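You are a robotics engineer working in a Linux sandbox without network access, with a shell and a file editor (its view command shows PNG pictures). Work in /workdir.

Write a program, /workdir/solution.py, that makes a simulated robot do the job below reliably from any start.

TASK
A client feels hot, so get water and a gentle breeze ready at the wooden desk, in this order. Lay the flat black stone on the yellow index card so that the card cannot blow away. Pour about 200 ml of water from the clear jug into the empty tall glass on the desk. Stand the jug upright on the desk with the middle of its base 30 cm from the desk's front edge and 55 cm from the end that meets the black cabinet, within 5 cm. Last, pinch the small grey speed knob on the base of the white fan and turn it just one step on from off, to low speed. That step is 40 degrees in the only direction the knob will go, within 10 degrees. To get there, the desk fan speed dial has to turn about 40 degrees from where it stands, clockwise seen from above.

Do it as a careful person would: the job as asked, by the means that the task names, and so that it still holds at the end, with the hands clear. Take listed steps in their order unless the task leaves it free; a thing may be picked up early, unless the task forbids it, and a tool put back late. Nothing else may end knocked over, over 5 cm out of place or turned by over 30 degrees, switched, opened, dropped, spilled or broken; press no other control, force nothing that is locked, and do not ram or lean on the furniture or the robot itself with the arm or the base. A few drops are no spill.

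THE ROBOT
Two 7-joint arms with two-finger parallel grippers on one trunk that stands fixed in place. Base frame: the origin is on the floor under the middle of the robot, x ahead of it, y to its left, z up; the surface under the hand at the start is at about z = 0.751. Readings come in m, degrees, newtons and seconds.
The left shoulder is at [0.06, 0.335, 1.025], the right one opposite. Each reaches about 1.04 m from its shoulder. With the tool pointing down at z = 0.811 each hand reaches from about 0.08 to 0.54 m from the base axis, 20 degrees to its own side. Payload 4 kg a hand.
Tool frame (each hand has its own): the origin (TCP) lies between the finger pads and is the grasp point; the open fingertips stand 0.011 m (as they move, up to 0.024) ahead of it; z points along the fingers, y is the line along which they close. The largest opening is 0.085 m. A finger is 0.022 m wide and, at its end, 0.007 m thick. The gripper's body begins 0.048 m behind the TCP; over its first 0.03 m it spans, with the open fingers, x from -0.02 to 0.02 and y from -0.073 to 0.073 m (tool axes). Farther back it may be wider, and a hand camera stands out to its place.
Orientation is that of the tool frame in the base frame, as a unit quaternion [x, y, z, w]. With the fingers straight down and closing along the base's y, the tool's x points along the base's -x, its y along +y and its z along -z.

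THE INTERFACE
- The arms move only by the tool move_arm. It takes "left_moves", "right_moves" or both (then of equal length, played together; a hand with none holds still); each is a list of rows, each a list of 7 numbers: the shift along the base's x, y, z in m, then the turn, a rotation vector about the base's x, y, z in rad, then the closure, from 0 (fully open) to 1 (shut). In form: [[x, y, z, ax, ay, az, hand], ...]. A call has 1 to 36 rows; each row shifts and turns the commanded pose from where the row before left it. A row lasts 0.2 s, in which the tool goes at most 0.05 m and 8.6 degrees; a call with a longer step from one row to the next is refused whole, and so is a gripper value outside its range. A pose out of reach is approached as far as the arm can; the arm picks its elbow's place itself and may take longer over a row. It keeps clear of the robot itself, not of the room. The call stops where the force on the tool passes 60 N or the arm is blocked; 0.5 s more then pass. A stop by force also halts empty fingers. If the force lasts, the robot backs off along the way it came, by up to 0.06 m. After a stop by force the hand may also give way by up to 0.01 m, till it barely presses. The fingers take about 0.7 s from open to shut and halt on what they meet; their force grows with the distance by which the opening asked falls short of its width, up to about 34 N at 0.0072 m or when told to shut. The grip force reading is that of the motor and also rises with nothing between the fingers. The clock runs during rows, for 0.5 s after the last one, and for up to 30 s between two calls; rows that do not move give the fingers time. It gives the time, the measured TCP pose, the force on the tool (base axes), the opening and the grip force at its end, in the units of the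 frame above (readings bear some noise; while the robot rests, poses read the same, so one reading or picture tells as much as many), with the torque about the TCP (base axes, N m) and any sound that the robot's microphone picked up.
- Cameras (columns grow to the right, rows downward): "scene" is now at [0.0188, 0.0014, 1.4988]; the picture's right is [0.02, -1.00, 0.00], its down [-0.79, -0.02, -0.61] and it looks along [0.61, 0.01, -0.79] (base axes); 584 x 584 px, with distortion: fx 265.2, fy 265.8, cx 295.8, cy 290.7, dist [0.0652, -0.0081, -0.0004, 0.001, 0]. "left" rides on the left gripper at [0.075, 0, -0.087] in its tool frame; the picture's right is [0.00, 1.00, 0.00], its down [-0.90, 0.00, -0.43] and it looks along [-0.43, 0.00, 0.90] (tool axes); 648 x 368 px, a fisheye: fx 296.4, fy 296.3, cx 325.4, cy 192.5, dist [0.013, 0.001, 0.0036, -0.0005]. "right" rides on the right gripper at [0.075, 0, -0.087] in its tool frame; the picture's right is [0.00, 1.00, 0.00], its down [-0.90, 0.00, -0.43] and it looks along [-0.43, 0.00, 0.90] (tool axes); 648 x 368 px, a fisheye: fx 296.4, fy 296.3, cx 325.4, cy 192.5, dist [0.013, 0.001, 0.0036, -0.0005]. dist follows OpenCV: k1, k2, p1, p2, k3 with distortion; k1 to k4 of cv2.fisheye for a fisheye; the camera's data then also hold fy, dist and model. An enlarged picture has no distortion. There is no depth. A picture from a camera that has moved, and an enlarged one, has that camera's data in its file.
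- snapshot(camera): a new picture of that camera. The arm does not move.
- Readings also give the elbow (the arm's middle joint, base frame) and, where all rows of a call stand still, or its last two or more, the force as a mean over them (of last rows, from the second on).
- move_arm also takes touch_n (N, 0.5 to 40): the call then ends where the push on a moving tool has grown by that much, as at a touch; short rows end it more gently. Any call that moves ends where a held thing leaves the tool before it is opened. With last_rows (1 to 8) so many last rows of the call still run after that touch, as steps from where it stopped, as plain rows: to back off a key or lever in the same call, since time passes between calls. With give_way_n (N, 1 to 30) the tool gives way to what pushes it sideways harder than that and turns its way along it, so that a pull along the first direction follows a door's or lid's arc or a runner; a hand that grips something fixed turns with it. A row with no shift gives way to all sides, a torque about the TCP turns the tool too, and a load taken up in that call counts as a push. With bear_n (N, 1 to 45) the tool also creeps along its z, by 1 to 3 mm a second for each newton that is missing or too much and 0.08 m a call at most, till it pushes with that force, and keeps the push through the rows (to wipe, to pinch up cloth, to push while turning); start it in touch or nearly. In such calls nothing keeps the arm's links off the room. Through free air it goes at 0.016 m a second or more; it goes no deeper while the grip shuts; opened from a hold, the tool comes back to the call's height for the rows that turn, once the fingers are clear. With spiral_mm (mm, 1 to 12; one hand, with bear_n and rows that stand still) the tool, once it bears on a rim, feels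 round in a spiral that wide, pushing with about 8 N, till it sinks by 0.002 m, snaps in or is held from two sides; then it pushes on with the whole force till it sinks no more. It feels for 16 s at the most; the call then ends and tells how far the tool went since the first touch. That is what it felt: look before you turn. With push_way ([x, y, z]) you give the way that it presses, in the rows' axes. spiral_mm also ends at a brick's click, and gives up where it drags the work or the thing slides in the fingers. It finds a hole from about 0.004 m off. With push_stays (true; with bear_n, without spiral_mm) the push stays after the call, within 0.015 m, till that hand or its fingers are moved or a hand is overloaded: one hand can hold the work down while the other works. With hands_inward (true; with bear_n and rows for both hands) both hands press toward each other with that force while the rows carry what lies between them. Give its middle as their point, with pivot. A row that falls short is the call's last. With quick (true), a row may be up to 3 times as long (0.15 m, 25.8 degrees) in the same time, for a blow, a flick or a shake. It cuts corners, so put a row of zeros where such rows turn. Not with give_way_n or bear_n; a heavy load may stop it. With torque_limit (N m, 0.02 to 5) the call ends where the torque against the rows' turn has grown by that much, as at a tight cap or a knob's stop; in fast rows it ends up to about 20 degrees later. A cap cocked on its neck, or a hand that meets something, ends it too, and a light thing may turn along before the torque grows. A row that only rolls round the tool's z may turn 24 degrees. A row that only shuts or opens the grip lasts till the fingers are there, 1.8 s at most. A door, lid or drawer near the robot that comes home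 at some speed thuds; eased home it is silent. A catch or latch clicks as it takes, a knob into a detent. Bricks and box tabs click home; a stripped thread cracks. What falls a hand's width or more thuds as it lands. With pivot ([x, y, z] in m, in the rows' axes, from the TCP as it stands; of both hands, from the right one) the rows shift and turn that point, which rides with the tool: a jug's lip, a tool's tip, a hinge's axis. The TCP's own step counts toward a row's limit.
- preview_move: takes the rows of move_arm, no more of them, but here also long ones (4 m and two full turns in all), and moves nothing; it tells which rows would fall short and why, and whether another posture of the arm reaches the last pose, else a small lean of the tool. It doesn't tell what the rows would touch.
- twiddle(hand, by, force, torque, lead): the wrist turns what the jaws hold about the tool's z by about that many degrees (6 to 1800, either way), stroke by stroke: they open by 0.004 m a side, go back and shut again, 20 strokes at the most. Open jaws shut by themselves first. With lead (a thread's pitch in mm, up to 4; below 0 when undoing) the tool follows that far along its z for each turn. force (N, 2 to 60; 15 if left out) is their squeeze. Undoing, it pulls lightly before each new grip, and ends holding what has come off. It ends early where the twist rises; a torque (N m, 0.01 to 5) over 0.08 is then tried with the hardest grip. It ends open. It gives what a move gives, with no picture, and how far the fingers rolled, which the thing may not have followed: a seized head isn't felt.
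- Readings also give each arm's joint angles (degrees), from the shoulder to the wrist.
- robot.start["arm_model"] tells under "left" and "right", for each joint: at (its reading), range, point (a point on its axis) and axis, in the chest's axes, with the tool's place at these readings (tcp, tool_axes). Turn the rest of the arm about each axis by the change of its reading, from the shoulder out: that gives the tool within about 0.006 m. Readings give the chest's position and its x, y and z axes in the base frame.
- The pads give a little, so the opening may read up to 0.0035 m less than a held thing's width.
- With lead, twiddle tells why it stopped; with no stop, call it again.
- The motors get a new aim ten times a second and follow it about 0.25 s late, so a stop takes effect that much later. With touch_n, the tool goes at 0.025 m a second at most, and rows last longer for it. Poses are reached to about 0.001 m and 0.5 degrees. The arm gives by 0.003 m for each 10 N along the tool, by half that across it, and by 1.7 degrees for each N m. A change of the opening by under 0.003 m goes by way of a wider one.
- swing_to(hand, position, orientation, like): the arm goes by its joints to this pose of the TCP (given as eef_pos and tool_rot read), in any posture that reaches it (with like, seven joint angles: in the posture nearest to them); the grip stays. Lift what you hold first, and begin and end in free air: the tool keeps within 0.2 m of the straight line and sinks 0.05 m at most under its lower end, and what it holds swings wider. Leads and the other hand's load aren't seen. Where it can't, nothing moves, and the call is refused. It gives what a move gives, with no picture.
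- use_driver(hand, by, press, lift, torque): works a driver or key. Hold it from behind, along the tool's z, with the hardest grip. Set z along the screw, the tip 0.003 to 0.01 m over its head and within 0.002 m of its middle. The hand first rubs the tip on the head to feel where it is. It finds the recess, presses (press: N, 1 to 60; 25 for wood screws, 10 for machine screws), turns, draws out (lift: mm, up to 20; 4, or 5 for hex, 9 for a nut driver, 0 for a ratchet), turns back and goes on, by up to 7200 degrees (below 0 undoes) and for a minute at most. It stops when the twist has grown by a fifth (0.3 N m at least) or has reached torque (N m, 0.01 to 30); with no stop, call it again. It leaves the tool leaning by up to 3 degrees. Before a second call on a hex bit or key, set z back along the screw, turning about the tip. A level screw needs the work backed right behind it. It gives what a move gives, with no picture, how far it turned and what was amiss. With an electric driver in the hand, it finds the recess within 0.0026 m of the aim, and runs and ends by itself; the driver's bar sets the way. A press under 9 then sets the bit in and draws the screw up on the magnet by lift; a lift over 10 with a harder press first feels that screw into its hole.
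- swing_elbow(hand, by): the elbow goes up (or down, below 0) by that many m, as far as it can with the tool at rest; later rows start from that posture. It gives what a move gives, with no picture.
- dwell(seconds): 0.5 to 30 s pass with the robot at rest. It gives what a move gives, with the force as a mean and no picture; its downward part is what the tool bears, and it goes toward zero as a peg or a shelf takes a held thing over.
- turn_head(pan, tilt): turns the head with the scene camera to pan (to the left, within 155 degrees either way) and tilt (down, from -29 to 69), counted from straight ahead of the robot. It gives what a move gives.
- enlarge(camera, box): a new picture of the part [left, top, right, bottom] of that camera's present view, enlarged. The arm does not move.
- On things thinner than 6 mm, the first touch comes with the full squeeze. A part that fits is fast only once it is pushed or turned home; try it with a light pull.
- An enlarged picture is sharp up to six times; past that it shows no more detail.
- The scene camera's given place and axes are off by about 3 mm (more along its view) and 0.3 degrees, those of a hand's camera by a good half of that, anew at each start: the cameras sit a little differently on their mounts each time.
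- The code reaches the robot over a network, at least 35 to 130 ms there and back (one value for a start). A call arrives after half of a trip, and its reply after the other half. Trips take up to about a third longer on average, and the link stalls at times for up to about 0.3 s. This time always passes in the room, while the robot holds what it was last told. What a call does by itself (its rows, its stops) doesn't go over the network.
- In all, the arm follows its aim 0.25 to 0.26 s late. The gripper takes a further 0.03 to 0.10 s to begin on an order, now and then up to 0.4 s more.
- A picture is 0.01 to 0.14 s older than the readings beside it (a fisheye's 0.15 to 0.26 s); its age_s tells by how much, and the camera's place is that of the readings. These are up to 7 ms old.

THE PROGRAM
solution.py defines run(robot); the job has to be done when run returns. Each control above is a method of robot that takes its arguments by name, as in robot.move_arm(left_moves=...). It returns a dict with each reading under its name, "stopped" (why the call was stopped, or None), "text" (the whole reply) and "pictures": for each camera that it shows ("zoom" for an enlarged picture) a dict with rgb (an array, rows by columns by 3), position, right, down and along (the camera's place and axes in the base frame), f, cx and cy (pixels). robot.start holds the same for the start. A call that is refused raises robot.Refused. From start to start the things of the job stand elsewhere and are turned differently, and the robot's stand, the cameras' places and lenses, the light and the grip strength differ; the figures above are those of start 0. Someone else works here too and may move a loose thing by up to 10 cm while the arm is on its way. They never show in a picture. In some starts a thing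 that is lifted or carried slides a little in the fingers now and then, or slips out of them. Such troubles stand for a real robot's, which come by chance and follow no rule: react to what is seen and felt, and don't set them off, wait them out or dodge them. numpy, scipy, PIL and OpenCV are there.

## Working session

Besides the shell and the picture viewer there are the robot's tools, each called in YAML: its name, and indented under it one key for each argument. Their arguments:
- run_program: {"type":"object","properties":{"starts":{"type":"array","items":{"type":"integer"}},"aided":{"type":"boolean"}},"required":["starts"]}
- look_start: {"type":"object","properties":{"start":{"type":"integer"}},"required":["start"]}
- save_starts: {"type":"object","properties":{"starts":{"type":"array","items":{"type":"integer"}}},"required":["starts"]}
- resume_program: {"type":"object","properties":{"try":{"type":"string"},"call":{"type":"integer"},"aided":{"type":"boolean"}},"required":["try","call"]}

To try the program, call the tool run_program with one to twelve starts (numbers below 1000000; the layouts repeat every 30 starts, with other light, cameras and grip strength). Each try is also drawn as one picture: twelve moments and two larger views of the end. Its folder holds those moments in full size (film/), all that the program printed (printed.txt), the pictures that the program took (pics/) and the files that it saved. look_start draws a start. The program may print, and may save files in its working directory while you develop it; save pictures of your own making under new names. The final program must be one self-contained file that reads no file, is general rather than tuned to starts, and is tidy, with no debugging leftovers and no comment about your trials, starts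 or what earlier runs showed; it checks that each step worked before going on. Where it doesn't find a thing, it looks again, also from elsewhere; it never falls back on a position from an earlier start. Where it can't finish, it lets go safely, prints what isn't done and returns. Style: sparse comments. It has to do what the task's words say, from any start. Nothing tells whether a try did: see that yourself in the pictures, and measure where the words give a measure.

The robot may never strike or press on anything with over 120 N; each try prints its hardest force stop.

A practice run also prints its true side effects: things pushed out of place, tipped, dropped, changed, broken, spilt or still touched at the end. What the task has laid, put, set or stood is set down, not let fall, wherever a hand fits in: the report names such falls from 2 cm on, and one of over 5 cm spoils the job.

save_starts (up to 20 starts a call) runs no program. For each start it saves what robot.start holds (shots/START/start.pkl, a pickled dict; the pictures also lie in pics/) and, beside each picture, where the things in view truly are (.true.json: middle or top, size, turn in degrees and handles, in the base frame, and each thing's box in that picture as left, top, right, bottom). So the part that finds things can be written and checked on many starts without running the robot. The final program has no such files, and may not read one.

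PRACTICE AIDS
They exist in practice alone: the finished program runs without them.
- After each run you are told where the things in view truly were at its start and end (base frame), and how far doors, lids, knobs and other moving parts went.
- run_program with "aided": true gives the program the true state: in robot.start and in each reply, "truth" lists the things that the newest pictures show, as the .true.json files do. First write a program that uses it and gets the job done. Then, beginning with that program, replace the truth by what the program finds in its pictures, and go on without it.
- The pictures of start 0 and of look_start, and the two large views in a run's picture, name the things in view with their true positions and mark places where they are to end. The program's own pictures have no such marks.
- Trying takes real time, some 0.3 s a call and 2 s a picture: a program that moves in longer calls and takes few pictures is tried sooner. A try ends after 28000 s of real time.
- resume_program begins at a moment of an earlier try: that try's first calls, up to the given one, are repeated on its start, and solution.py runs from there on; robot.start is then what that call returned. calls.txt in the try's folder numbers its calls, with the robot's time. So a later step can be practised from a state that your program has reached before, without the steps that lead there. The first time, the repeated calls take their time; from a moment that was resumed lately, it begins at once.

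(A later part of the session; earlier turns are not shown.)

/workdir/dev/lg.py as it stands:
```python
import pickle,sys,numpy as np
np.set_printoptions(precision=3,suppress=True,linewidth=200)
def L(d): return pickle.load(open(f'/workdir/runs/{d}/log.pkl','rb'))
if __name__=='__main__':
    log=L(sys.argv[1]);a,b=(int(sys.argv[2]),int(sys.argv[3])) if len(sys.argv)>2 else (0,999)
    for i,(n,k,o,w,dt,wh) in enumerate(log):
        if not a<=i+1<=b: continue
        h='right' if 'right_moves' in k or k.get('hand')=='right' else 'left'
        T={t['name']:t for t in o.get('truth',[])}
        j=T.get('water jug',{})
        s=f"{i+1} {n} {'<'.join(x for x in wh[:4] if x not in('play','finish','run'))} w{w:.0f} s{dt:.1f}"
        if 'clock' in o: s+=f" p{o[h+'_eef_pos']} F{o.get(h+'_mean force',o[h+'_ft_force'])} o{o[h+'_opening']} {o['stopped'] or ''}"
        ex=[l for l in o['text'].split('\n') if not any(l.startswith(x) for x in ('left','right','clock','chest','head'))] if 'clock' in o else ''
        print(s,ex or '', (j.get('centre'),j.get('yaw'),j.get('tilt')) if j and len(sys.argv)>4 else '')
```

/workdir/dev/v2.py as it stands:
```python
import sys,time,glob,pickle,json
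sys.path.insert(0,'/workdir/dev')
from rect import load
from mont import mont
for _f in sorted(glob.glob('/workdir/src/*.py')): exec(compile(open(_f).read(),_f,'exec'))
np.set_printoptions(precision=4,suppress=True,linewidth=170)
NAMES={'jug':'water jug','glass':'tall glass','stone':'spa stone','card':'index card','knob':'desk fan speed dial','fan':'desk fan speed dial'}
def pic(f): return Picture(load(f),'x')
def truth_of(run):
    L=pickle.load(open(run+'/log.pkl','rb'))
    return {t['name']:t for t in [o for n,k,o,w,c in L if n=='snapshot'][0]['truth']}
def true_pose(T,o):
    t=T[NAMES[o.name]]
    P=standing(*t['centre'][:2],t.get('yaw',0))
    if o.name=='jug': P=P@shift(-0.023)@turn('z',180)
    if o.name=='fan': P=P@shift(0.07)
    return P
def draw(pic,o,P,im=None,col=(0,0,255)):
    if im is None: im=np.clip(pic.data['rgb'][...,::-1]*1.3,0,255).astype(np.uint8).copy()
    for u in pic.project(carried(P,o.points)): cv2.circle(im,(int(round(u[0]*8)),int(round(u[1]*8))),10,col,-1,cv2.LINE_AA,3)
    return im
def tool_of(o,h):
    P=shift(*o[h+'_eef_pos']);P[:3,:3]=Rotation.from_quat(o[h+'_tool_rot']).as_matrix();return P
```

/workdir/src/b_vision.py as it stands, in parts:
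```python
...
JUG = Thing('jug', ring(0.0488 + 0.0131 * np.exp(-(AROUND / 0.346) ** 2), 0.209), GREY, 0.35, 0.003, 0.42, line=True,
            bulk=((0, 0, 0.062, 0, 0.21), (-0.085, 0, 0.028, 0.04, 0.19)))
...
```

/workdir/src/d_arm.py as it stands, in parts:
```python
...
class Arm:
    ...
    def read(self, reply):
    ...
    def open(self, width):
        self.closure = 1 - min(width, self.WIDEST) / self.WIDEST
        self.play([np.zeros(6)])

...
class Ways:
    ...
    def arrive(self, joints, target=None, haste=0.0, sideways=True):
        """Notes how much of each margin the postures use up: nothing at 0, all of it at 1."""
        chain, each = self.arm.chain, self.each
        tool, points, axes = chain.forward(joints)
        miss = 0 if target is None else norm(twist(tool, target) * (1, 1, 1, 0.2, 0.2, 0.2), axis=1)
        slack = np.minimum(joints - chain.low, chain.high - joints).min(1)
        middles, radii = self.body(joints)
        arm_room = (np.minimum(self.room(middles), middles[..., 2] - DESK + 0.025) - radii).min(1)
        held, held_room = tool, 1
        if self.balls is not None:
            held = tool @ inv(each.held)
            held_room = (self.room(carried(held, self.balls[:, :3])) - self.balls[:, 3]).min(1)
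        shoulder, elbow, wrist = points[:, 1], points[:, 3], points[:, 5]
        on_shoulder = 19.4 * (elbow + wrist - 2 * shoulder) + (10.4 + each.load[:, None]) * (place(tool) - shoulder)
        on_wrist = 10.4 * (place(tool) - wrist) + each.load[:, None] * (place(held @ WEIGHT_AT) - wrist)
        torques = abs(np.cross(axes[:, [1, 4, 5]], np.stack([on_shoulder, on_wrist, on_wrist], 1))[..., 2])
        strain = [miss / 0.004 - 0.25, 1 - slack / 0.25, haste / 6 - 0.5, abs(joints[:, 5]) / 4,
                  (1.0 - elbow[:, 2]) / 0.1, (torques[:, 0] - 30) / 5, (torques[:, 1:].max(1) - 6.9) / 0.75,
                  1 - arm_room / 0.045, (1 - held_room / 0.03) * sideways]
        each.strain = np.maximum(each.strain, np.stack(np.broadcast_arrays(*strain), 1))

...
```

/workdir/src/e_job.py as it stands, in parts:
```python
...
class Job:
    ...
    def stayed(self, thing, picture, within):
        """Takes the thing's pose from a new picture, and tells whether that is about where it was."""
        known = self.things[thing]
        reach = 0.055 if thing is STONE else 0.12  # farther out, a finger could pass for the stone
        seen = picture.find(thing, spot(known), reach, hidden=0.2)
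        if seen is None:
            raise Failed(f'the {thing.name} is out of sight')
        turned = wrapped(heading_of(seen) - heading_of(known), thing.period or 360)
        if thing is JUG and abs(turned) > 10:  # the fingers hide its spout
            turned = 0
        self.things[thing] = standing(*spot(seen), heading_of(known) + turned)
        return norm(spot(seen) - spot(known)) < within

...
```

```bash
cd /workdir; sed -n 330,600p src/e_job.py
```

```text
        expected = place(arm.pose @ inv(way.grip) @ WEIGHT_AT) - place(arm.pose)
        lever = np.array([arm.torque[1], -arm.torque[0]]) / arm.load
        felt = np.append(lever, -np.sqrt(max(expected @ expected - lever @ lever, 1e-4)))
        swing = np.cross(expected / norm(expected), felt / norm(felt))
        jug = twisted(arm.pose, np.pad(swing, (3, 0))) @ inv(way.grip)
        height = carried(jug, ring(0.055, 0))[:, 2].min() - DESK
        upright = shift(z=height) @ standing(*spot(jug), heading_of(jug))
        way.grip, way.hanging = inv(jug) @ arm.pose, inv(upright) @ arm.aim
        if height < way.height - 0.01:
            arm.go(shift(z=way.height - height) @ arm.aim, 0.04)
        return norm(place(way.hanging @ inv(planned))) < 0.012

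    def carry(self, thing, way, targets):
        way = self.plan_putting(self.plan_holding(thing, way), targets).best(f'set the {thing.name} down')
        self.left.go(lowering(way)[0], SLOW)
        self.check_hold(thing, way)
        return way

    def set_down(self, thing, way):
        arm, (over, landing, *righting) = self.left, lowering(way)
        arm.go(over, 0.05)
        if arm.go(shift(z=-0.03) @ landing, 0.018, touch=3 if way.tip else max(3, arm.load / 2)):
            raise Failed(f'the {thing.name} did not meet the desk')
        felt = shift(z=place(arm.aim)[2] - place(landing)[2])
        for pose in righting:
            arm.go(felt @ pose, 0.05)
        self.things[thing] = way.target
        arm.let_go(way.jaws[0])
        if way.rise:
            arm.go(shift(z=way.rise) @ arm.aim, SLOW)

    def put_jug(self, way, targets, hangs_true):
        for _ in range(3):
            way = self.carry(JUG, way, targets)
            if hangs_true(way):
                break
        self.set_down(JUG, way)

    def move_jug(self, targets):
        ways = self.plan_taking(JUG, rim_grips(), [self.things[JUG]], may_drag=True)
        way = self.plan_putting(ways, targets).best('move the jug')
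        self.take(JUG, way)
        self.feels_true(way)
        self.put_jug(way, targets, self.feels_true)

    def nudge_card(self):
        """Slides the card a little if it covers the jug's place. Tells whether it did."""
        card, arm = self.things[CARD], self.left
        slides = np.concatenate([np.zeros((1, 2)), ring(0.025, 0)[::2, :2], ring(0.043, 0)[::2, :2]])
        gaps = off_card(card, self.goal + LEEWAY - slides[:, None]).max(1)
        cards = shift(*slides.T) @ card
        for_stone = np.maximum(*(norm(spot(cards @ shift(end)) - self.goal, axis=1) for end in (-0.024, 0.024)))
        room = self.room()(carried(cards, CARD.points)).min(1)
        merit = (np.minimum(gaps, 0.08) + np.minimum(for_stone, 0.11) - 0.1 * norm(slides, axis=1)
                 - (room < min(room[0], 0.015)))
        if self.nudged or gaps[0] > 0.06 or merit.argmax() == 0:
            return False
        slide = slides[merit.argmax()]
        heading, pitch = combinations(np.arange(0, 360, 30), [90, 75])
        ways = Ways(arm, self.room(), origin=card, rise=0.0, jaws=[0.002])
        ways.branch(grip=shift(z=0.002) @ aimed(heading, pitch) @ shift(z=-0.024), price=(90 - pitch) / 50)
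        ways.enter(reaching(card, ways.each)[0])
        ways.follow(lambda each: reaching(card, each) + reaching(shift(*slide) @ card, each)[::-1])
        way = ways.best('slide the card')
        self.hover(CARD, way)
        for _ in range(3):  # the card follows the fingers only part of the way
            rest = spot(way.origin) + slide - spot(self.things[CARD])
            if not 0.008 < norm(rest) < 0.045:
                break
            arm.go(shift(z=0.015) @ self.things[CARD] @ way.grip, SLOW)
            if arm.go(shift(z=-0.025) @ arm.aim, 0.01, touch=2):
                raise Failed('the fingers did not meet the card')
            self.nudged = True
            arm.wipe(rest)
            arm.go(arm.aim @ shift(z=-0.08), SLOW)
            self.stayed(CARD, self.eyes.snapshot('left'), 0.04)
        return True

    # The steps

    def lay_stone(self):
        stone, card = self.locate(STONE), self.locate(CARD)
        if off_card(card, spot(stone)) < -0.018:
            return True
        if self.nudge_card():
            return False
        ways = self.plan_taking(STONE, stone_grips(), [stone])
        way = self.plan_putting(ways, self.card_targets()).best('lay the stone on the card')
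        self.take(STONE, way)
        for _ in range(3):
            way, card = self.carry(STONE, way, self.card_targets()), self.things[CARD]
            if self.stayed(CARD, self.eyes.snapshot('left'), 0.03):
                break
        way.target = shift(*(spot(self.things[CARD]) - spot(card))) @ way.target
        self.set_down(STONE, way)
        return False

    def pour(self):
        if self.poured > 0.9 * WANTED_ML:
            return True
        jug = self.locate(JUG)
        self.locate(GLASS)
        ways = self.plan_pouring(self.plan_taking(JUG, handle_grips(), [jug]))
        if ways.costs().min() > 0.7:
            targets = self.pouring_stands()
            if ways.costs().min() > targets['price'].min() + 0.5:
                self.move_jug(targets)
                return False
        way = ways.best('pour')
        self.take(JUG, way)
        try:
            self.fill(way)
        finally:
            if self.left.holds():
                targets = self.free_targets()
                if self.poured > 0.9 * WANTED_ML:
                    targets = joined(self.goal_targets(), dict(targets, price=targets['price'] + 1.5))
                self.put_jug(way, targets, self.looks_true)
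        return False

    def pouring_stands(self):
        """Poses for the jug, priced by how well the hand can take it there by the handle and pour."""
        targets = self.free_targets()
        ways = self.plan_pouring(self.plan_taking(JUG, handle_grips(), targets['target']))
        later = 5 + abs(wrapped(heading_of(targets['target']) + 130)) / 60
        np.minimum.at(later, ways.each.which, ways.costs())
        if ways.costs().min() >= HOPELESS:
            raise Failed('the arm has no way to pour, wherever the jug stands')
        return dict(targets, price=targets['price'] + later)

    def fill(self, way):
        arm = self.left
        for _ in range(3):
            way.heading = self.plan_pouring(self.plan_holding(JUG, way)).best('pour').heading
            arm.go(tilting(self.things[GLASS], way)[0], SLOW)
            if self.stayed(GLASS, self.eyes.close_up(centre_of(GLASS, spot(self.things[GLASS])), 0.16), 0.015):
                break
        glass = self.things[GLASS]
        try:
            for pose in tilting(glass, way)[1:]:
                arm.go(pose, 0.05)
            self.dose(way)
        finally:
            if arm.holds():
                for pose in tilting(glass, way)[::-1]:
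                    arm.go(pose, 0.05)

    def watch_spout(self, way):
        """Corrects the grip and tells whether the jug showed. The glass has to be where it was."""
        if norm(place(self.left.aim) - place(self.left.pose)) > 0.015:
            self.failed.append(way.heading)
            raise Failed('the wrist gives way under the jug')
        picture = self.eyes.close_up(place(self.left.aim @ inv(way.grip) @ LIP) + (0, 0, 0.02), 0.13)
        if not self.stayed(GLASS, picture, 0.012):
            raise Failed('the glass has been moved')
        return self.regrip(way, way.grip, picture) is not None

    def dose(self, way):
        """Tilts the jug step by step until it has lost the weight of the water wanted."""
        arm = self.left

        def tilt_by(degrees, up=0.02):
            tilt = tilt_of(arm.aim @ inv(way.grip)) + degrees
            if tilt > 88:
                raise Failed('no more water comes out of the jug')
            arm.go(pouring(self.things[GLASS], way, tilt, up=up) @ way.grip, 0.04)

        if not self.watch_spout(way):
            self.failed.append(way.heading)
            raise Failed("the jug's spout is out of sight")
        full = arm.weigh(30) + self.poured * NEWTONS_PER_ML
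        step = 2.5
        for _ in range(3):
            while self.poured < 0.945 * WANTED_ML:
                tilt_by(step)
                before = self.poured
                self.poured = (full - arm.weigh(4 if before < 0.4 * WANTED_ML else 12)) / NEWTONS_PER_ML
                still_to_come = 0.5 * max(self.poured - before, 0)
                step = np.clip(0.5 * (WANTED_ML - self.poured - still_to_come) / ML_PER_DEGREE, 0.1, 2.5)
                if self.poured < 0.8 * WANTED_ML:
                    self.watch_spout(way)
            tilt_by(-8, up=0.03)
            self.poured = (full - arm.weigh(20)) / NEWTONS_PER_ML
            if self.poured > 0.92 * WANTED_ML:
                break
            step = 8 + 0.5 * (WANTED_ML - self.poured) / ML_PER_DEGREE
        print(f'Poured about {self.poured:.0f} ml.')

    def stand_jug(self):
        jug = spot(self.locate(JUG))
        fit, _ = self.eyes.close_up(centre_of(JUG, jug), 0.1).matches(JUG, jug, 0.02)[0]
        if norm(jug - self.goal) < 0.041 and fit > 0.55:  # the rim of a tilted jug fits badly
            return True
        self.locate(GLASS)
        self.move_jug(self.goal_targets())
        return False

    def set_fan(self):
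        arm, near = self.right, spot(self.locate(FAN)) - 0.07 * self.desk.inward
        picture = self.eyes.close_up(centre_of(KNOB, near), 0.075)
        knob = picture.find(KNOB, near, 0.045)
        mark = None if knob is None else picture.find(MARK, spot(knob), 0.022)
        if mark is None:
            raise Failed("the fan's knob is not to be seen")
        if self.knob_off is None:
            self.knob_off = heading_of(mark)
        missing = KNOB_STEP - wrapped(self.knob_off - heading_of(mark), 180)
        if -4 < missing < 8:
            return True

        def route(knob, way):
            start, end = (standing(*spot(knob), way.heading + share * missing) for share in (0.5, -0.5))
            return reaching(start, way)[1:] + reaching(end, way)[:0:-1]

        ways = Ways(arm, self.room(self.desk, FAN), rise=0.0)
        heading, pitch = combinations([0, 6, -6], [34, 37])
        ways.branch(heading=heading, grip=shift(0.002, 0, 0.039) @ aimed(0, pitch) @ shift(0.011, 0, -0.022),
                    price=abs(heading) / 30 + (pitch - 34) / 20)
        ways.enter(route(knob, ways.each)[0])
        ways.follow(lambda each: [shift(z=0.1) @ route(knob, each)[0] @ shift(z=-0.04)] + route(knob, each))
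        way = ways.best("reach the fan's knob")
        arm.open(0.047)
        arm.swing(way.entry, way.like)
        arm.go(shift(z=0.1) @ route(knob, way)[0] @ shift(z=-0.04))
        arm.go(route(knob, way)[0])
        knob = self.eyes.glance(KNOB, spot(knob), 0.03, self.eyes.snapshot('right'))
        if knob is None:
            raise Failed("the fan's knob is out of sight")
        before, at, turned, after = route(knob, way)
        arm.go(before)
        arm.feel_to(at)
        arm.pinch(0.024, 0.036)
        arm.go(turned, 0.06)
        arm.open(0.047)
        arm.go(after, SLOW)
        arm.go(shift(z=0.1) @ after @ shift(z=-0.04))
        return False

    def finish(self, step):
        """Repeats a step until it finds its work done. The hands end clear either way."""
        for _ in range(12):
            try:
                self.clear()
                if step():
                    return True
            except (Failed, self.left.robot.Refused) as trouble:
                print(f'Trouble: {trouble}.')
        with suppress(Failed):
            self.clear()
        return False


def run(robot):
    job = Job(robot)
    steps = [(job.survey, 'looking over the desk'), (job.lay_stone, 'laying the stone on the card'),
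             (job.pour, 'pouring the water'), (job.stand_jug, 'standing the jug in its place'),
             (job.set_fan, 'setting the fan to low')]
    for index, (step, _) in enumerate(steps):
        if not job.finish(step):
            print('Not done:', '; '.join(name for _, name in steps[index:]))
            return
    print('All done.')
```

```bash
cd /workdir/dev; cat inhand.py; cat build.sh footer.py; timeout 500 python hd.py 013 014 015 021 2>&1 | tail -50; ls ../runs/022_start135856 ../runs/021_start135856
```

```text
from lg import *
from v2 import *
from scipy.optimize import least_squares
def jug_true(j):
    c=np.array(j['centre']);d=np.array(j['handles'][0])-c
    def res(v):
        R=Rotation.from_rotvec(v).as_matrix()
        return np.r_[(R@[-0.081,0,0.029]-d)/0.001,(np.degrees(np.arccos(np.clip(R[2,2],-1,1)))-j['tilt'])/0.5,wrapped(np.degrees(np.arctan2(-R[1,0],-R[0,0]))-j['yaw'])/0.5]
    R0=(turn('z',j['yaw']+180.)@turn('y',float(j['tilt'])))[:3,:3]
    best=min((least_squares(res,Rotation.from_matrix(R0@turn('x',a)[:3,:3]).as_rotvec()) for a in (-8.,8.)),key=lambda r:r.cost)
    P=np.eye(4);P[:3,:3]=Rotation.from_rotvec(best.x).as_matrix();P[:3,3]=c-P[:3,:3]@[-0.023,0,0.105]
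    return P,best.cost
def tool(o,h='left'):
    P=shift(*o[h+'_eef_pos']);P[:3,:3]=Rotation.from_quat(o[h+'_tool_rot']).as_matrix();return P
if __name__=='__main__':
  for d in sys.argv[1:]:
    log=L(d);print(d);H0=None
    for i,(n,k,o,w,dt,wh) in enumerate(log):
        rows=k.get('left_moves')
        if rows is None: continue
        if rows[-1][6]!=1 or o['left_opening']>0.04: H0=None;continue
        j={t['name']:t for t in o['truth']}.get('water jug')
        if j is None: continue
        J,c=jug_true(j);T=tool(o);H=inv(T)@J
        if H0 is None: H0=H
        pass
        rv=Rotation.from_matrix(H[:3,:3]@H0[:3,:3].T).as_rotvec(degrees=True)
        low=carried(J,ring(0.058,0))[:,2].min()-DESK
        print(f" {i+1:3d} {wh[2]:10s} o{o['left_opening']*1000:.1f} tool-rot",rv.round(),'tcp in jug',(place(inv(H))*1000).round(),'lean fwd/side',np.degrees(np.arcsin([-J[2,0],J[2,1]])).round(),f'foot {low*1000:.0f}',f'F{o["left_ft_force"][2]}','T',(T[:3,:3].T@o['left_ft_torque']).round(2),f'g{o["left_gripper_force"]}')
#!/bin/bash
cd /workdir
cat src/*.py > solution.py
[ "$1" = dev ] && cat dev/footer.py >> solution.py
python -m py_compile solution.py && wc -l solution.py


import pickle, time, sys
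DBG = []
def dbg(*a): DBG.append(' '.join(map(str, a)))
class Timed:
    def __init__(s, r):
        s.r = r; s.start = r.start; s.Refused = r.Refused; s.log = []; s.clock = r.start.get('clock', 0)
    def __getattr__(s, n):
        f = getattr(s.r, n)
        def g(**k):
            fr = sys._getframe(1); where = []
            while fr and len(where) < 6:
                where.append(fr.f_code.co_name); fr = fr.f_back
            t = time.time(); o = f(**k)
            c = o.get('clock', s.clock)
            s.log.append((n, k, {a: v for a, v in o.items() if a != 'pictures'}, time.time() - t, c - s.clock, where)); s.clock = c
            return o
        return g
_best = Ways.best
def best(s, purpose):
    s.keep(1); e = s.each
    dbg(f'[{len(LOG.log)}]', purpose, round(s.costs()[0], 2), 'price', e.price[0].round(2), e.strain[0].round(2),
          *[f'{k}={getattr(e,k)[0]:.2f}' for k in ('heading', 'rise', 'height') if hasattr(e, k)],
          *(['drag', spot(e.drag[0]).round(3)] if hasattr(e, 'drag') else []),
          *(['target', spot(e.target[0]).round(3), round(heading_of(e.target[0]))] if hasattr(e, 'target') else []))
    return _best(s, purpose)
Ways.best = best
_find = Picture.find
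def find(s, thing, near, reach, hidden=0.0):
    score, pose = s.matches(thing, near, reach, 2 if reach > 0.05 else 1)[0]
    dbg(f'[{len(LOG.log)}]   see', thing.name, s.camera, round(float(score), 2), spot(pose).round(4), round(heading_of(pose), 1))
    return pose if score > thing.enough * (1 - hidden) else None
Picture.find = find
_held = Picture.find_held_jug
def held(s, expected, tool):
    seen = _held(s, expected, tool)
    if seen is None: dbg(f'[{len(LOG.log)}]   held jug not seen', s.camera)
    else:
        sc = s.scorer(JUG, place(seen @ shift(z=0.209)))(seen[None])[0]
        dbg(f'[{len(LOG.log)}]   held {s.camera} {sc:.2f} tilt {tilt_of(expected):.0f} -> {tilt_of(seen):.0f} foot', (1000 * (place(seen) - place(expected))).round())
    return seen
Picture.find_held_jug = held
_true = Job.feels_true
def feels_true(s, way):
    aim = s.left.pose
    r = _true(s, way); j = aim @ inv(way.grip)
    dbg(f'[{len(LOG.log)}]   felt lean', np.degrees(np.arcsin([-j[2, 0], j[2, 1]])).round(), 'foot', place(j).round(3), r)
    return r
Job.feels_true = feels_true
_run = run
def run(robot):
    global LOG
    LOG = Timed(robot)
    try:
        _run(LOG)
    finally:
        pickle.dump(LOG.log, open('log.pkl', 'wb'))
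        open('debug.txt', 'w').write('\n'.join(DBG) + '\n')
        print('cpu', time.process_time(), 'clock', LOG.clock)
handle 40
  head_score [0.69 0.75 0.88 0.95 0.99]
  hx         [-9.22 -3.23  2.34  5.36  9.44]
  hy         [-7.64 -5.29  0.33  4.44  9.18]
  hhead      [-2.12 -1.64  0.27  1.88  2.91]
  hand_score [0.49 0.53 0.61 0.7  0.78]
  x          [-3.96 -1.23  0.97  2.19  4.01]
  y          [-3.25 -0.18  1.47  3.4   5.7 ]
  heading    [-8.59 -3.01 -0.02  2.49 12.03]
  tcpx       [-102.56 -102.28 -101.85 -101.28  -99.56]
  tcpy       [-15.59  -2.58   2.07   6.93   9.7 ]
  tcpz       [128.41 129.07 129.97 130.64 131.25]
rim 42
  head_score [0.59 0.71 0.76 0.89 0.94]
  hx         [-15.41  -6.99   2.68   7.28  15.04]
  hy         [-7.35 -2.74  0.46  5.7  12.68]
  hhead      [-4.28 -2.25  0.04  1.49  1.83]
  hand_score [0.46 0.55 0.78 0.89 0.92]
  x          [-4.84 -1.19  0.8   3.75  4.85]
  y          [-3.5  -2.33 -0.09  2.7   4.17]
  heading    [-6.94 -2.1  -0.18  1.41  2.97]
  tcpx       [-30.2  -28.07   7.12  25.66  28.44]
  tcpy       [-47.84 -44.58  -1.31  44.08  46.66]
  tcpz       [189.59 190.3  191.52 199.14 199.87]
[[ -75.     0.7    2.6    9.2    0.8    0.5   -1.3   -3.3    7.   -99.6  -15.6  130.2]
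 [ -62.     0.8    0.5    5.7    0.5    0.7    0.1   -0.3    3.6 -102.    -6.1  131.2]
 [ 179.1    0.8    6.7    0.5   -0.2    0.7   -0.1   -0.6    2.7 -101.6   -5.1  130.5]
 [-159.2    1.     5.    -2.6   -0.4    0.7   -0.     1.7    2.5 -102.2   -3.   130.6]
 [-158.1    0.9    2.7   -1.8   -0.8    0.7    0.4    0.5    1.1 -101.9   -2.5  130. ]
 [-160.1    0.8    5.3    3.5    0.2    0.6    1.5    1.8    2.2 -101.9   -2.4  130.4]
 [-139.9    0.9    1.5   -2.5   -1.6    0.6   -0.2   -0.     2.  -101.9   -2.1  129.3]
 [-161.     0.9    3.1    1.3   -0.3    0.6   -1.     0.9    0.9 -101.9   -1.1  131. ]
 [-159.9    0.9   -3.7   -2.5    2.1    0.6    0.8    2.6   -3.  -101.1    8.7  129.6]
 [-144.7    0.9    2.4    3.2    1.     0.5    1.2    3.4   -3.  -101.7    8.9  129.7]
 [-142.     1.     5.3   -5.3    0.1    0.6    3.6    1.7   -3.8 -100.8    9.7  129.1]]
../runs/021_start135856:
calls.txt
debug.txt
film
film.png
log.pkl
pics
printed.txt
solution.py

../runs/022_start135856:
calls.txt
film
film.png
printed.txt
solution.py
```

```bash
cd /workdir; python - <<'E'
import re
p='src/e_job.py';s=open(p).read()
s=s.replace("""        if thing is JUG and abs(turned) > 10:  # the fingers hide its spout
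""","""        if thing is JUG:  # the fingers may hide its spout
""")
open(p,'w').write(s)
p='src/d_arm.py';s=open(p).read()
s=s.replace("max(1) - 6.9) / 0.75","max(1) - 6.8) / 0.75")
open(p,'w').write(s)
E
awk 'length>120' src/*.py; cp -r src src_v7; bash dev/build.sh dev; cd dev; (time timeout 550 python mock.py 6 12 13 14 16 17 18) 2>&1 | tail -40
```

```text
1270 solution.py
6 stone[ 0.37 -0.03]146 card[0.6  0.01]-95 jug[0.92 0.06]-172 glass[ 0.3  -0.19]-74
Poured about 193 ml.
All done.
   slide:0.2 lay:0.3 set:0.2 move:2.2 (site 55 handle p45 drag 0.26) set:0.4 pour:0.2 pour:0.1[h-170 p20] set:0.1 reach:0.2 | ml 193 goal 0.009 card 0.060 stone 0.117 [ 8. -0.] worst 0.000 sim 465 cpu 20
12 stone[0.35 0.35]-94 card[0.63 0.21]-48 jug[0.6 0. ]-42 glass[ 0.38 -0.37]74
Poured about 193 ml.
All done.
   lay:0.3 set:0.2 move:1.6 (site -105 spout p80 drag 0.00) set:1.5 pour:1.1 pour:0.6[h-150 p20] set:0.4 reach:0.2 | ml 193 goal 0.005 card 0.175 stone 0.216 [0. 0.] worst 0.000 sim 432 cpu 27
13 stone[0.45 0.29]-117 card[0.52 0.09]7 jug[0.72 0.11]48 glass[0.27 0.04]-132
Poured about 193 ml.
All done.
   slide:0.2 lay:0.3 set:0.2 move:1.2 (site 130 handle p60 drag 0.00) set:0.6 pour:0.3 pour:0.1[h-190 p20] set:0.1 reach:0.2 | ml 193 goal 0.024 card 0.066 stone 0.116 [ 8. -0.] worst 0.000 sim 464 cpu 14
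14 stone[0.35 0.2 ]71 card[0.64 0.09]-10 jug[0.9  0.02]-75 glass[ 0.37 -0.32]-132
Poured about 193 ml.
All done.
   lay:0.3 set:0.2 move:2.1 (site -55 spout p45 drag 0.25) set:0.8 pour:0.5 pour:0.5[h-140 p20] set:0.1 reach:0.2 | ml 193 goal 0.014 card 0.068 stone 0.120 [-0.  0.] worst 0.000 sim 422 cpu 15
16 stone[0.24 0.11]-5 card[0.66 0.19]105 jug[0.86 0.04]8 glass[ 0.28 -0.21]-94
Poured about 193 ml.
All done.
   lay:0.4 set:0.2 move:1.9 (site 80 spout p45 drag 0.16) set:0.9 pour:0.5 pour:0.4[w7.2][h-160 p20] set:0.1 reach:0.2 | ml 193 goal 0.010 card 0.151 stone 0.209 [-0.  0.] worst 0.000 sim 433 cpu 15
17 stone[ 0.36 -0.  ]177 card[0.55 0.02]-111 jug[0.88 0.09]101 glass[ 0.41 -0.21]-83
Poured about 193 ml.
All done.
   slide:0.2 lay:0.3 set:0.2 move:1.4 (site 105 handle p45 drag 0.13) set:0.6 pour:0.3 pour:0.2[h-160 p20] set:0.3 reach:0.2 | ml 193 goal 0.018 card 0.021 stone 0.110 [24.  0.] worst 0.000 sim 463 cpu 16
18 stone[ 0.34 -0.01]125 card[0.66 0.08]-119 jug[0.86 0.06]26 glass[ 0.47 -0.24]-173
    move the jug 2.69 price 2.27 [0.   0.   0.   0.42 0.   0.36 0.   0.24 0.23] rise=0.00 height=0.04 [-0.09  0.08] [0.64 0.29] -40 q [-66.  52. -87.  84.  24.  54.  41.]
Poured about 193 ml.
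All done.
   lay:0.3 set:0.2 move:2.7 (site 80 spout p45 drag 0.12) set:1.2 pour:0.8 pour:0.5[h-140 p20] set:0.1 reach:0.3 | ml 193 goal 0.028 card 0.069 stone 0.139 [-0.  0.] worst 0.000 sim 426 cpu 24

real	2m12.965s
user	2m11.959s
sys	0m0.994s
```

run_program:
  starts: [135856,340152,604782,57317,72704,922501,48,76,1188,286665]
  aided: true

```text
start 135856: the program ran to its end; ended at 607 s after 226 calls; force stops 0; side effects: none; picture: runs/023_start135856/film.png
truly, at the start (base frame, m): spa stone middle [0.238, 0.107, 0.761], turned -5.0 degrees; index card middle [0.664, 0.188, 0.752], turned 105.0 degrees; water jug middle [0.839, 0.033, 0.856], turned -172.0 degrees; tall glass middle [0.283, -0.215, 0.83], turned -94.0 degrees; desk top [0.72, 0.297, 0.751], turned -90.0 degrees; desk fan speed dial middle [0.765, -0.26, 0.798], turned to 0.0 degrees (shut 0.0, open 120.0); desk fan vanes middle [0.793, -0.26, 1.016], turned to 0.0 degrees (shut 0.0, open 180.0); tissue middle [0.56, -0.335, 0.805]; glass coaster middle [0.54, -0.15, 0.755], turned -90.0 degrees; open tissue box middle [0.555, -0.335, 0.786], turned -87.0 degrees
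truly, at the end (base frame, m): spa stone middle [0.665, 0.186, 0.763], turned 119.0 degrees; index card middle [0.664, 0.188, 0.753], turned 105.0 degrees; water jug middle [0.515, 0.06, 0.856], turned 33.0 degrees; tall glass middle [0.283, -0.215, 0.83], turned -94.0 degrees; desk top [0.72, 0.297, 0.751], turned -90.0 degrees; desk fan speed dial middle [0.765, -0.26, 0.798], turned to 42.0 degrees (shut 0.0, open 120.0)
truly, parts that move: desk fan speed dial turns from 0 (shut) to 120 (open) degrees: 0 at the start, 0 to 42.1 on the way, 42 at the end; desk fan vanes turns from 0 (shut) to 180 (open) degrees: 0 at the start, 0 to 19240.1 on the way, 19240.1 at the end; metronome catch slides from 0 (shut) to 28 (open) mm: 28 at the start, 28 to 28 on the way, 28 at the end; metronome rod turns from -34 (shut) to 34 (open) degrees: -0 at the start, -0 to -0 on the way, -0 at the end; metronome weight slides from -30 (shut) to 28 (open) mm: -0 at the start, -0 to -0 on the way, -0 at the end; winding key turns from 0 (shut) to 360 (open) degrees: 0 at the start, 0 to 0 on the way, 0 at the end; rating slider slides from 0 (shut) to 200 (open) mm: 140 at the start, 140 to 140 on the way, 140 at the end; dial turns from 0 (shut) to 355 (open) degrees: 0 at the start, 0 to 0 on the way, 0 at the end
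Poured about 192 ml.
All done.
cpu 32.289089799 clock 606.7

start 340152: the program ran to its end; ended at 500 s after 217 calls; force stops 0; side effects: none; picture: runs/023_start340152/film.png
truly, at the start (base frame, m): spa stone middle [0.355, 0.35, 0.761], turned -94.0 degrees; index card middle [0.633, 0.212, 0.752], turned -48.0 degrees; water jug middle [0.587, 0.017, 0.856], turned 138.0 degrees; tall glass middle [0.384, -0.369, 0.83], turned 74.0 degrees; desk top [0.72, 0.297, 0.751], turned -90.0 degrees; desk fan speed dial middle [0.765, -0.26, 0.798], turned to 0.0 degrees (shut 0.0, open 120.0)
truly, at the end (base frame, m): spa stone middle [0.631, 0.213, 0.763], turned -139.0 degrees; index card middle [0.633, 0.212, 0.752], turned -48.0 degrees; water jug middle [0.526, 0.062, 0.856], turned 18.0 degrees; tall glass middle [0.384, -0.369, 0.83], turned 74.0 degrees; desk top [0.72, 0.297, 0.751], turned -90.0 degrees; desk fan speed dial middle [0.765, -0.26, 0.798], turned to 42.5 degrees (shut 0.0, open 120.0)
truly, parts that move: desk fan speed dial turns from 0 (shut) to 120 (open) degrees: 0 at the start, 0 to 42.5 on the way, 42.5 at the end; rating slider slides from 0 (shut) to 200 (open) mm: 140 at the start, 140 to 140 on the way, 140 at the end; red tapping pad slides from 0 (shut) to 6 (open) mm: -0 at the start, -0 to -0 on the way, -0 at the end; zero button slides from 0 (shut) to 6 (open) mm: -0 at the start, -0 to -0 on the way, -0 at the end; metronome catch slides from 0 (shut) to 28 (open) mm: 28 at the start, 28 to 28 on the way, 28 at the end; metronome weight slides from -30 (shut) to 28 (open) mm: -0 at the start, -0 to -0 on the way, -0 at the end; metronome rod turns from -34 (shut) to 34 (open)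 degrees: -0 at the start, -0 to -0 on the way, -0 at the end; winding key turns from 0 (shut) to 360 (open) degrees: 0 at the start, 0 to 0 on the way, 0 at the end
Poured about 198 ml.
All done.
cpu 42.765783515 clock 499.7

start 604782: the program ran to its end; ended at 457 s after 199 calls; force stops 0; side effects: none; picture: runs/023_start604782/film.png
truly, at the start (base frame, m): spa stone middle [0.355, 0.35, 0.761], turned -94.0 degrees; index card middle [0.633, 0.212, 0.752], turned -48.0 degrees; water jug middle [0.587, 0.017, 0.856], turned 138.0 degrees; tall glass middle [0.384, -0.369, 0.83], turned 74.0 degrees; desk top [0.72, 0.297, 0.751], turned -90.0 degrees; desk fan speed dial middle [0.765, -0.26, 0.798], turned to 0.0 degrees (shut 0.0, open 120.0); tissue middle [0.56, -0.335, 0.805]; desk fan vanes middle [0.793, -0.26, 1.016], turned to 0.0 degrees (shut 0.0, open 180.0); open tissue box middle [0.555, -0.335, 0.786], turned -87.0 degrees
truly, at the end (base frame, m): spa stone middle [0.632, 0.214, 0.763], turned 161.0 degrees; index card middle [0.633, 0.212, 0.752], turned -48.0 degrees; water jug middle [0.526, 0.059, 0.856], turned 18.0 degrees; tall glass middle [0.384, -0.369, 0.83], turned 74.0 degrees; desk top [0.72, 0.297, 0.751], turned -90.0 degrees; desk fan speed dial middle [0.765, -0.26, 0.798], turned to 42.2 degrees (shut 0.0, open 120.0)
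truly, parts that move: desk fan speed dial turns from 0 (shut) to 120 (open) degrees: 0 at the start, 0 to 42.2 on the way, 42.2 at the end; desk fan vanes turns from 0 (shut) to 180 (open) degrees: 0 at the start, 0 to 18911.3 on the way, 18911.3 at the end; rating slider slides from 0 (shut) to 200 (open) mm: 140 at the start, 140 to 140 on the way, 140 at the end; red tapping pad slides from 0 (shut) to 6 (open) mm: -0 at the start, -0 to -0 on the way, -0 at the end; zero button slides from 0 (shut) to 6 (open) mm: -0 at the start, -0 to -0 on the way, -0 at the end; metronome catch slides from 0 (shut) to 28 (open) mm: 28 at the start, 28 to 28 on the way, 28 at the end; metronome weight slides from -30 (shut) to 28 (open) mm: -0 at the start, -0 to -0 on the way, -0 at the end; metronome rod turns from -34 (shut) to 34 (open) degrees: -0 at the start, -0 to -0 on the way, -0 at the end
Poured about 198 ml.
All done.
cpu 40.07340599 clock 456.9

start 57317: the program ran to its end; ended at 580 s after 267 calls; force stops 0; side effects: none; picture: runs/023_start57317/film.png
truly, at the start (base frame, m): spa stone middle [0.361, -0.004, 0.761], turned 177.0 degrees; index card middle [0.545, 0.022, 0.752], turned -111.0 degrees; water jug middle [0.887, 0.069, 0.856], turned -79.0 degrees; tall glass middle [0.411, -0.213, 0.83], turned -83.0 degrees; desk top [0.77, 0.297, 0.751], turned -90.0 degrees; desk fan speed dial middle [0.815, -0.26, 0.798], turned to 0.0 degrees (shut 0.0, open 120.0); tissue middle [0.61, -0.335, 0.805]
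truly, at the end (base frame, m): spa stone middle [0.524, -0.037, 0.763], turned 173.0 degrees; index card middle [0.534, -0.015, 0.753], turned -110.0 degrees; water jug middle [0.571, 0.07, 0.857], turned -2.0 degrees; tall glass middle [0.411, -0.213, 0.83], turned -83.0 degrees; desk top [0.77, 0.297, 0.751], turned -90.0 degrees; desk fan speed dial middle [0.815, -0.26, 0.798], turned to 42.7 degrees (shut 0.0, open 120.0)
truly, parts that move: desk fan speed dial turns from 0 (shut) to 120 (open) degrees: 0 at the start, 0 to 42.7 on the way, 42.7 at the end; metronome weight slides from -30 (shut) to 28 (open) mm: -0 at the start, -0 to -0 on the way, -0 at the end; metronome catch slides from 0 (shut) to 28 (open) mm: 28 at the start, 28 to 28 on the way, 28 at the end; metronome rod turns from -34 (shut) to 34 (open) degrees: -0 at the start, -0 to -0 on the way, -0 at the end; winding key turns from 0 (shut) to 360 (open) degrees: 0 at the start, 0 to 0 on the way, 0 at the end; desk fan vanes turns from 0 (shut) to 180 (open) degrees: 0 at the start, 0 to 20403.6 on the way, 20403.6 at the end; dial turns from 0 (shut) to 355 (open) degrees: 0 at the start, 0 to 0 on the way, 0 at the end; rating slider slides from 0 (shut) to 200 (open) mm: 140 at the start, 140 to 140 on the way, 140 at the end
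Trouble: the left arm was stopped: stopped in row 12 (left hand): the held thing left the tool; the commanded pose is now the measured one.
Poured about 206 ml.
All done.
cpu 47.741157382 clock 579.7

start 72704: the program ran to its end; ended at 431 s after 196 calls; force stops 0; side effects: none; picture: runs/023_start72704/film.png
truly, at the start (base frame, m): spa stone middle [0.354, 0.199, 0.761], turned 71.0 degrees; index card middle [0.637, 0.088, 0.752], turned -10.0 degrees; water jug middle [0.89, 0.042, 0.856], turned 105.0 degrees; tall glass middle [0.374, -0.317, 0.83], turned -132.0 degrees; desk top [0.77, 0.247, 0.751], turned -90.0 degrees; desk fan speed dial middle [0.815, -0.31, 0.798], turned to 0.0 degrees (shut 0.0, open 120.0)
truly, at the end (base frame, m): spa stone middle [0.636, 0.09, 0.763], turned 99.0 degrees; index card middle [0.637, 0.088, 0.752], turned -10.0 degrees; water jug middle [0.56, 0.01, 0.856], turned 37.0 degrees; tall glass middle [0.374, -0.317, 0.83], turned -132.0 degrees; desk top [0.77, 0.247, 0.751], turned -90.0 degrees; desk fan speed dial middle [0.815, -0.31, 0.798], turned to 43.6 degrees (shut 0.0, open 120.0)
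truly, parts that move: desk fan speed dial turns from 0 (shut) to 120 (open) degrees: 0 at the start, 0 to 43.6 on the way, 43.6 at the end; rating slider slides from 0 (shut) to 200 (open) mm: 140 at the start, 140 to 140 on the way, 140 at the end; metronome catch slides from 0 (shut) to 28 (open) mm: 28 at the start, 28 to 28 on the way, 28 at the end; metronome rod turns from -34 (shut) to 34 (open) degrees: -0 at the start, -0 to -0 on the way, -0 at the end; winding key turns from 0 (shut) to 360 (open) degrees: 0 at the start, 0 to 0 on the way, 0 at the end; dial turns from 0 (shut) to 355 (open) degrees: 0 at the start, 0 to 0 on the way, 0 at the end; desk fan vanes turns from 0 (shut) to 180 (open) degrees: 0 at the start, 0 to 19847.2 on the way, 19847.2 at the end; metronome weight slides from -30 (shut) to 28 (open) mm: -0 at the start, -0 to -0 on the way, -0 at the end
Poured about 204 ml.
All done.
cpu 30.31450487 clock 431.0

start 922501: the program ran to its end; ended at 455 s after 197 calls; force stops 0; side effects: none; picture: runs/023_start922501/film.png
truly, at the start (base frame, m): spa stone middle [0.393, 0.172, 0.761], turned 93.0 degrees; index card middle [0.585, 0.235, 0.752], turned 66.0 degrees; water jug middle [0.928, 0.091, 0.856], turned 172.0 degrees; tall glass middle [0.432, -0.087, 0.83], turned -45.0 degrees; desk top [0.77, 0.347, 0.751], turned -90.0 degrees; desk fan speed dial middle [0.815, -0.21, 0.798], turned to 0.0 degrees (shut 0.0, open 120.0); tissue middle [0.61, -0.285, 0.805]; glass coaster middle [0.59, -0.1, 0.755], turned -90.0 degrees; open tissue box middle [0.605, -0.285, 0.786], turned -87.0 degrees; desk fan vanes middle [0.843, -0.21, 1.016], turned to 0.0 degrees (shut 0.0, open 180.0)
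truly, at the end (base frame, m): spa stone middle [0.586, 0.234, 0.763], turned 106.0 degrees; index card middle [0.585, 0.235, 0.752], turned 66.0 degrees; water jug middle [0.571, 0.112, 0.856], turned 40.0 degrees; tall glass middle [0.432, -0.087, 0.83], turned -45.0 degrees; desk top [0.77, 0.347, 0.751], turned -90.0 degrees; desk fan speed dial middle [0.815, -0.21, 0.798], turned to 43.1 degrees (shut 0.0, open 120.0)
truly, parts that move: desk fan speed dial turns from 0 (shut) to 120 (open) degrees: 0 at the start, 0 to 43.1 on the way, 43.1 at the end; desk fan vanes turns from 0 (shut) to 180 (open) degrees: 0 at the start, 0 to 18456 on the way, 18456 at the end; rating slider slides from 0 (shut) to 200 (open) mm: 140 at the start, 140 to 140 on the way, 140 at the end; metronome catch slides from 0 (shut) to 28 (open) mm: 28 at the start, 28 to 28 on the way, 28 at the end; metronome rod turns from -34 (shut) to 34 (open) degrees: -0 at the start, -0 to -0 on the way, -0 at the end; winding key turns from 0 (shut) to 360 (open) degrees: 0 at the start, 0 to 0 on the way, 0 at the end; dial turns from 0 (shut) to 355 (open) degrees: 0 at the start, 0 to 0 on the way, 0 at the end; metronome weight slides from -30 (shut) to 28 (open) mm: -0 at the start, -0 to -0 on the way, -0 at the end
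Poured about 206 ml.
All done.
cpu 29.346007975 clock 454.4

start 48: the program ran to its end; ended at 668 s after 291 calls; force stops 0; side effects: none; picture: runs/023_start48/film.png
truly, at the start (base frame, m): spa stone middle [0.344, -0.015, 0.761], turned 125.0 degrees; index card middle [0.656, 0.082, 0.752], turned -119.0 degrees; water jug middle [0.844, 0.048, 0.856], turned -154.0 degrees; tall glass middle [0.474, -0.244, 0.83], turned -173.0 degrees; desk top [0.77, 0.297, 0.751], turned -90.0 degrees; desk fan speed dial middle [0.815, -0.26, 0.798], turned to 0.0 degrees (shut 0.0, open 120.0); tissue middle [0.61, -0.335, 0.805]
truly, at the end (base frame, m): spa stone middle [0.662, 0.09, 0.763], turned 100.0 degrees; index card middle [0.656, 0.082, 0.752], turned -119.0 degrees; water jug middle [0.54, 0.06, 0.856], turned 40.0 degrees; tall glass middle [0.474, -0.244, 0.83], turned -173.0 degrees; desk top [0.77, 0.297, 0.751], turned -90.0 degrees; desk fan speed dial middle [0.815, -0.26, 0.798], turned to 43.5 degrees (shut 0.0, open 120.0)
truly, parts that move: desk fan speed dial turns from 0 (shut) to 120 (open) degrees: 0 at the start, 0 to 43.5 on the way, 43.5 at the end; metronome catch slides from 0 (shut) to 28 (open) mm: 28 at the start, 28 to 28 on the way, 28 at the end; winding key turns from 0 (shut) to 360 (open) degrees: 0 at the start, 0 to 0 on the way, 0 at the end; metronome rod turns from -34 (shut) to 34 (open) degrees: -0 at the start, -0 to -0 on the way, -0 at the end; dial turns from 0 (shut) to 355 (open) degrees: 0 at the start, 0 to 0 on the way, 0 at the end; rating slider slides from 0 (shut) to 200 (open) mm: 140 at the start, 140 to 140 on the way, 140 at the end; metronome weight slides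 from -30 (shut) to 28 (open) mm: -0 at the start, -0 to -0 on the way, -0 at the end; desk fan vanes turns from 0 (shut) to 180 (open) degrees: 0 at the start, 0 to 21541.7 on the way, 21541.7 at the end
Trouble: the left hand met something on its way.
Poured about 192 ml.
All done.
cpu 77.18220674 clock 667.4

start 76: the program ran to its end; ended at 427 s after 193 calls; force stops 0; side effects: none; picture: runs/023_start76/film.png
truly, at the start (base frame, m): spa stone middle [0.238, 0.107, 0.761], turned -5.0 degrees; index card middle [0.664, 0.188, 0.752], turned 105.0 degrees; water jug middle [0.839, 0.033, 0.856], turned -172.0 degrees; tall glass middle [0.283, -0.215, 0.83], turned -94.0 degrees; desk top [0.72, 0.297, 0.751], turned -90.0 degrees; desk fan speed dial middle [0.765, -0.26, 0.798], turned to 0.0 degrees (shut 0.0, open 120.0)
truly, at the end (base frame, m): spa stone middle [0.663, 0.189, 0.763], turned 129.0 degrees; index card middle [0.664, 0.188, 0.752], turned 105.0 degrees; water jug middle [0.519, 0.067, 0.856], turned 37.0 degrees; tall glass middle [0.283, -0.215, 0.83], turned -94.0 degrees; desk top [0.72, 0.297, 0.751], turned -90.0 degrees; desk fan speed dial middle [0.765, -0.26, 0.798], turned to 45.2 degrees (shut 0.0, open 120.0)
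truly, parts that move: desk fan speed dial turns from 0 (shut) to 120 (open) degrees: 0 at the start, 0 to 45.2 on the way, 45.2 at the end; metronome catch slides from 0 (shut) to 28 (open) mm: 28 at the start, 28 to 28 on the way, 28 at the end; metronome rod turns from -34 (shut) to 34 (open) degrees: -0 at the start, -0 to -0 on the way, -0 at the end; metronome weight slides from -30 (shut) to 28 (open) mm: -0 at the start, -0 to -0 on the way, -0 at the end; winding key turns from 0 (shut) to 360 (open) degrees: 0 at the start, 0 to 0 on the way, 0 at the end; rating slider slides from 0 (shut) to 200 (open) mm: 140 at the start, 140 to 140 on the way, 140 at the end; dial turns from 0 (shut) to 355 (open) degrees: 0 at the start, 0 to 0 on the way, 0 at the end; desk fan vanes turns from 0 (shut) to 180 (open) degrees: 0 at the start, 0 to 18961.9 on the way, 18961.9 at the end
Poured about 190 ml.
All done.
cpu 30.84140352 clock 426.8

start 1188: the program ran to its end; ended at 564 s after 244 calls; force stops 0; side effects: none; picture: runs/023_start1188/film.png
truly, at the start (base frame, m): spa stone middle [0.344, -0.015, 0.761], turned 125.0 degrees; index card middle [0.656, 0.082, 0.752], turned -119.0 degrees; water jug middle [0.844, 0.048, 0.856], turned -154.0 degrees; tall glass middle [0.474, -0.244, 0.83], turned -173.0 degrees; desk top [0.77, 0.297, 0.751], turned -90.0 degrees; desk fan speed dial middle [0.815, -0.26, 0.798], turned to 0.0 degrees (shut 0.0, open 120.0)
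truly, at the end (base frame, m): spa stone middle [0.66, 0.091, 0.763], turned -87.0 degrees; index card middle [0.656, 0.082, 0.752], turned -119.0 degrees; water jug middle [0.548, 0.071, 0.856], turned 19.0 degrees; tall glass middle [0.474, -0.244, 0.83], turned -173.0 degrees; desk top [0.77, 0.297, 0.751], turned -90.0 degrees; desk fan speed dial middle [0.815, -0.26, 0.798], turned to 42.7 degrees (shut 0.0, open 120.0)
truly, parts that move: desk fan speed dial turns from 0 (shut) to 120 (open) degrees: 0 at the start, 0 to 42.7 on the way, 42.7 at the end; metronome catch slides from 0 (shut) to 28 (open) mm: 28 at the start, 28 to 28 on the way, 28 at the end; metronome rod turns from -34 (shut) to 34 (open) degrees: -0 at the start, -0 to -0 on the way, -0 at the end; metronome weight slides from -30 (shut) to 28 (open) mm: -0 at the start, -0 to -0 on the way, -0 at the end; winding key turns from 0 (shut) to 360 (open) degrees: 0 at the start, 0 to 0 on the way, 0 at the end; rating slider slides from 0 (shut) to 200 (open) mm: 140 at the start, 140 to 140 on the way, 140 at the end; dial turns from 0 (shut) to 355 (open) degrees: 0 at the start, 0 to 0 on the way, 0 at the end; desk fan vanes turns from 0 (shut) to 180 (open) degrees: 0 at the start, 0 to 19948.3 on the way, 19948.3 at the end
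Poured about 194 ml.
All done.
cpu 46.669297726 clock 563.9

start 286665: the program ran to its end; ended at 464 s after 205 calls; force stops 0; side effects: none; picture: runs/023_start286665/film.png
truly, at the start (base frame, m): spa stone middle [0.301, 0.266, 0.761], turned -32.0 degrees; index card middle [0.692, 0.176, 0.752], turned 44.0 degrees; water jug middle [0.714, -0.002, 0.856], turned 9.0 degrees; tall glass middle [0.418, -0.314, 0.83], turned -28.0 degrees; desk top [0.77, 0.247, 0.751], turned -90.0 degrees; desk fan speed dial middle [0.815, -0.31, 0.798], turned to 0.0 degrees (shut 0.0, open 120.0)
truly, at the end (base frame, m): spa stone middle [0.697, 0.176, 0.763], turned -176.0 degrees; index card middle [0.692, 0.176, 0.752], turned 44.0 degrees; water jug middle [0.565, 0.009, 0.856], turned 38.0 degrees; tall glass middle [0.418, -0.314, 0.83], turned -28.0 degrees; desk top [0.77, 0.247, 0.751], turned -90.0 degrees; desk fan speed dial middle [0.815, -0.31, 0.798], turned to 42.5 degrees (shut 0.0, open 120.0)
truly, parts that move: desk fan speed dial turns from 0 (shut) to 120 (open) degrees: 0 at the start, 0 to 42.5 on the way, 42.5 at the end; rating slider slides from 0 (shut) to 200 (open) mm: 140 at the start, 140 to 140 on the way, 140 at the end; red tapping pad slides from 0 (shut) to 6 (open) mm: -0 at the start, -0 to -0 on the way, -0 at the end; zero button slides from 0 (shut) to 6 (open) mm: -0 at the start, -0 to -0 on the way, -0 at the end; metronome catch slides from 0 (shut) to 28 (open) mm: 28 at the start, 28 to 28 on the way, 28 at the end; metronome rod turns from -34 (shut) to 34 (open) degrees: -0 at the start, -0 to -0 on the way, -0 at the end; winding key turns from 0 (shut) to 360 (open) degrees: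 0 at the start, 0 to 0 on the way, 0 at the end; ink pad lid turns from 0 (shut) to 180 (open) degrees: 180 at the start, 180 to 180 on the way, 180 at the end
Poured about 202 ml.
All done.
cpu 29.140410798 clock 463.6
```

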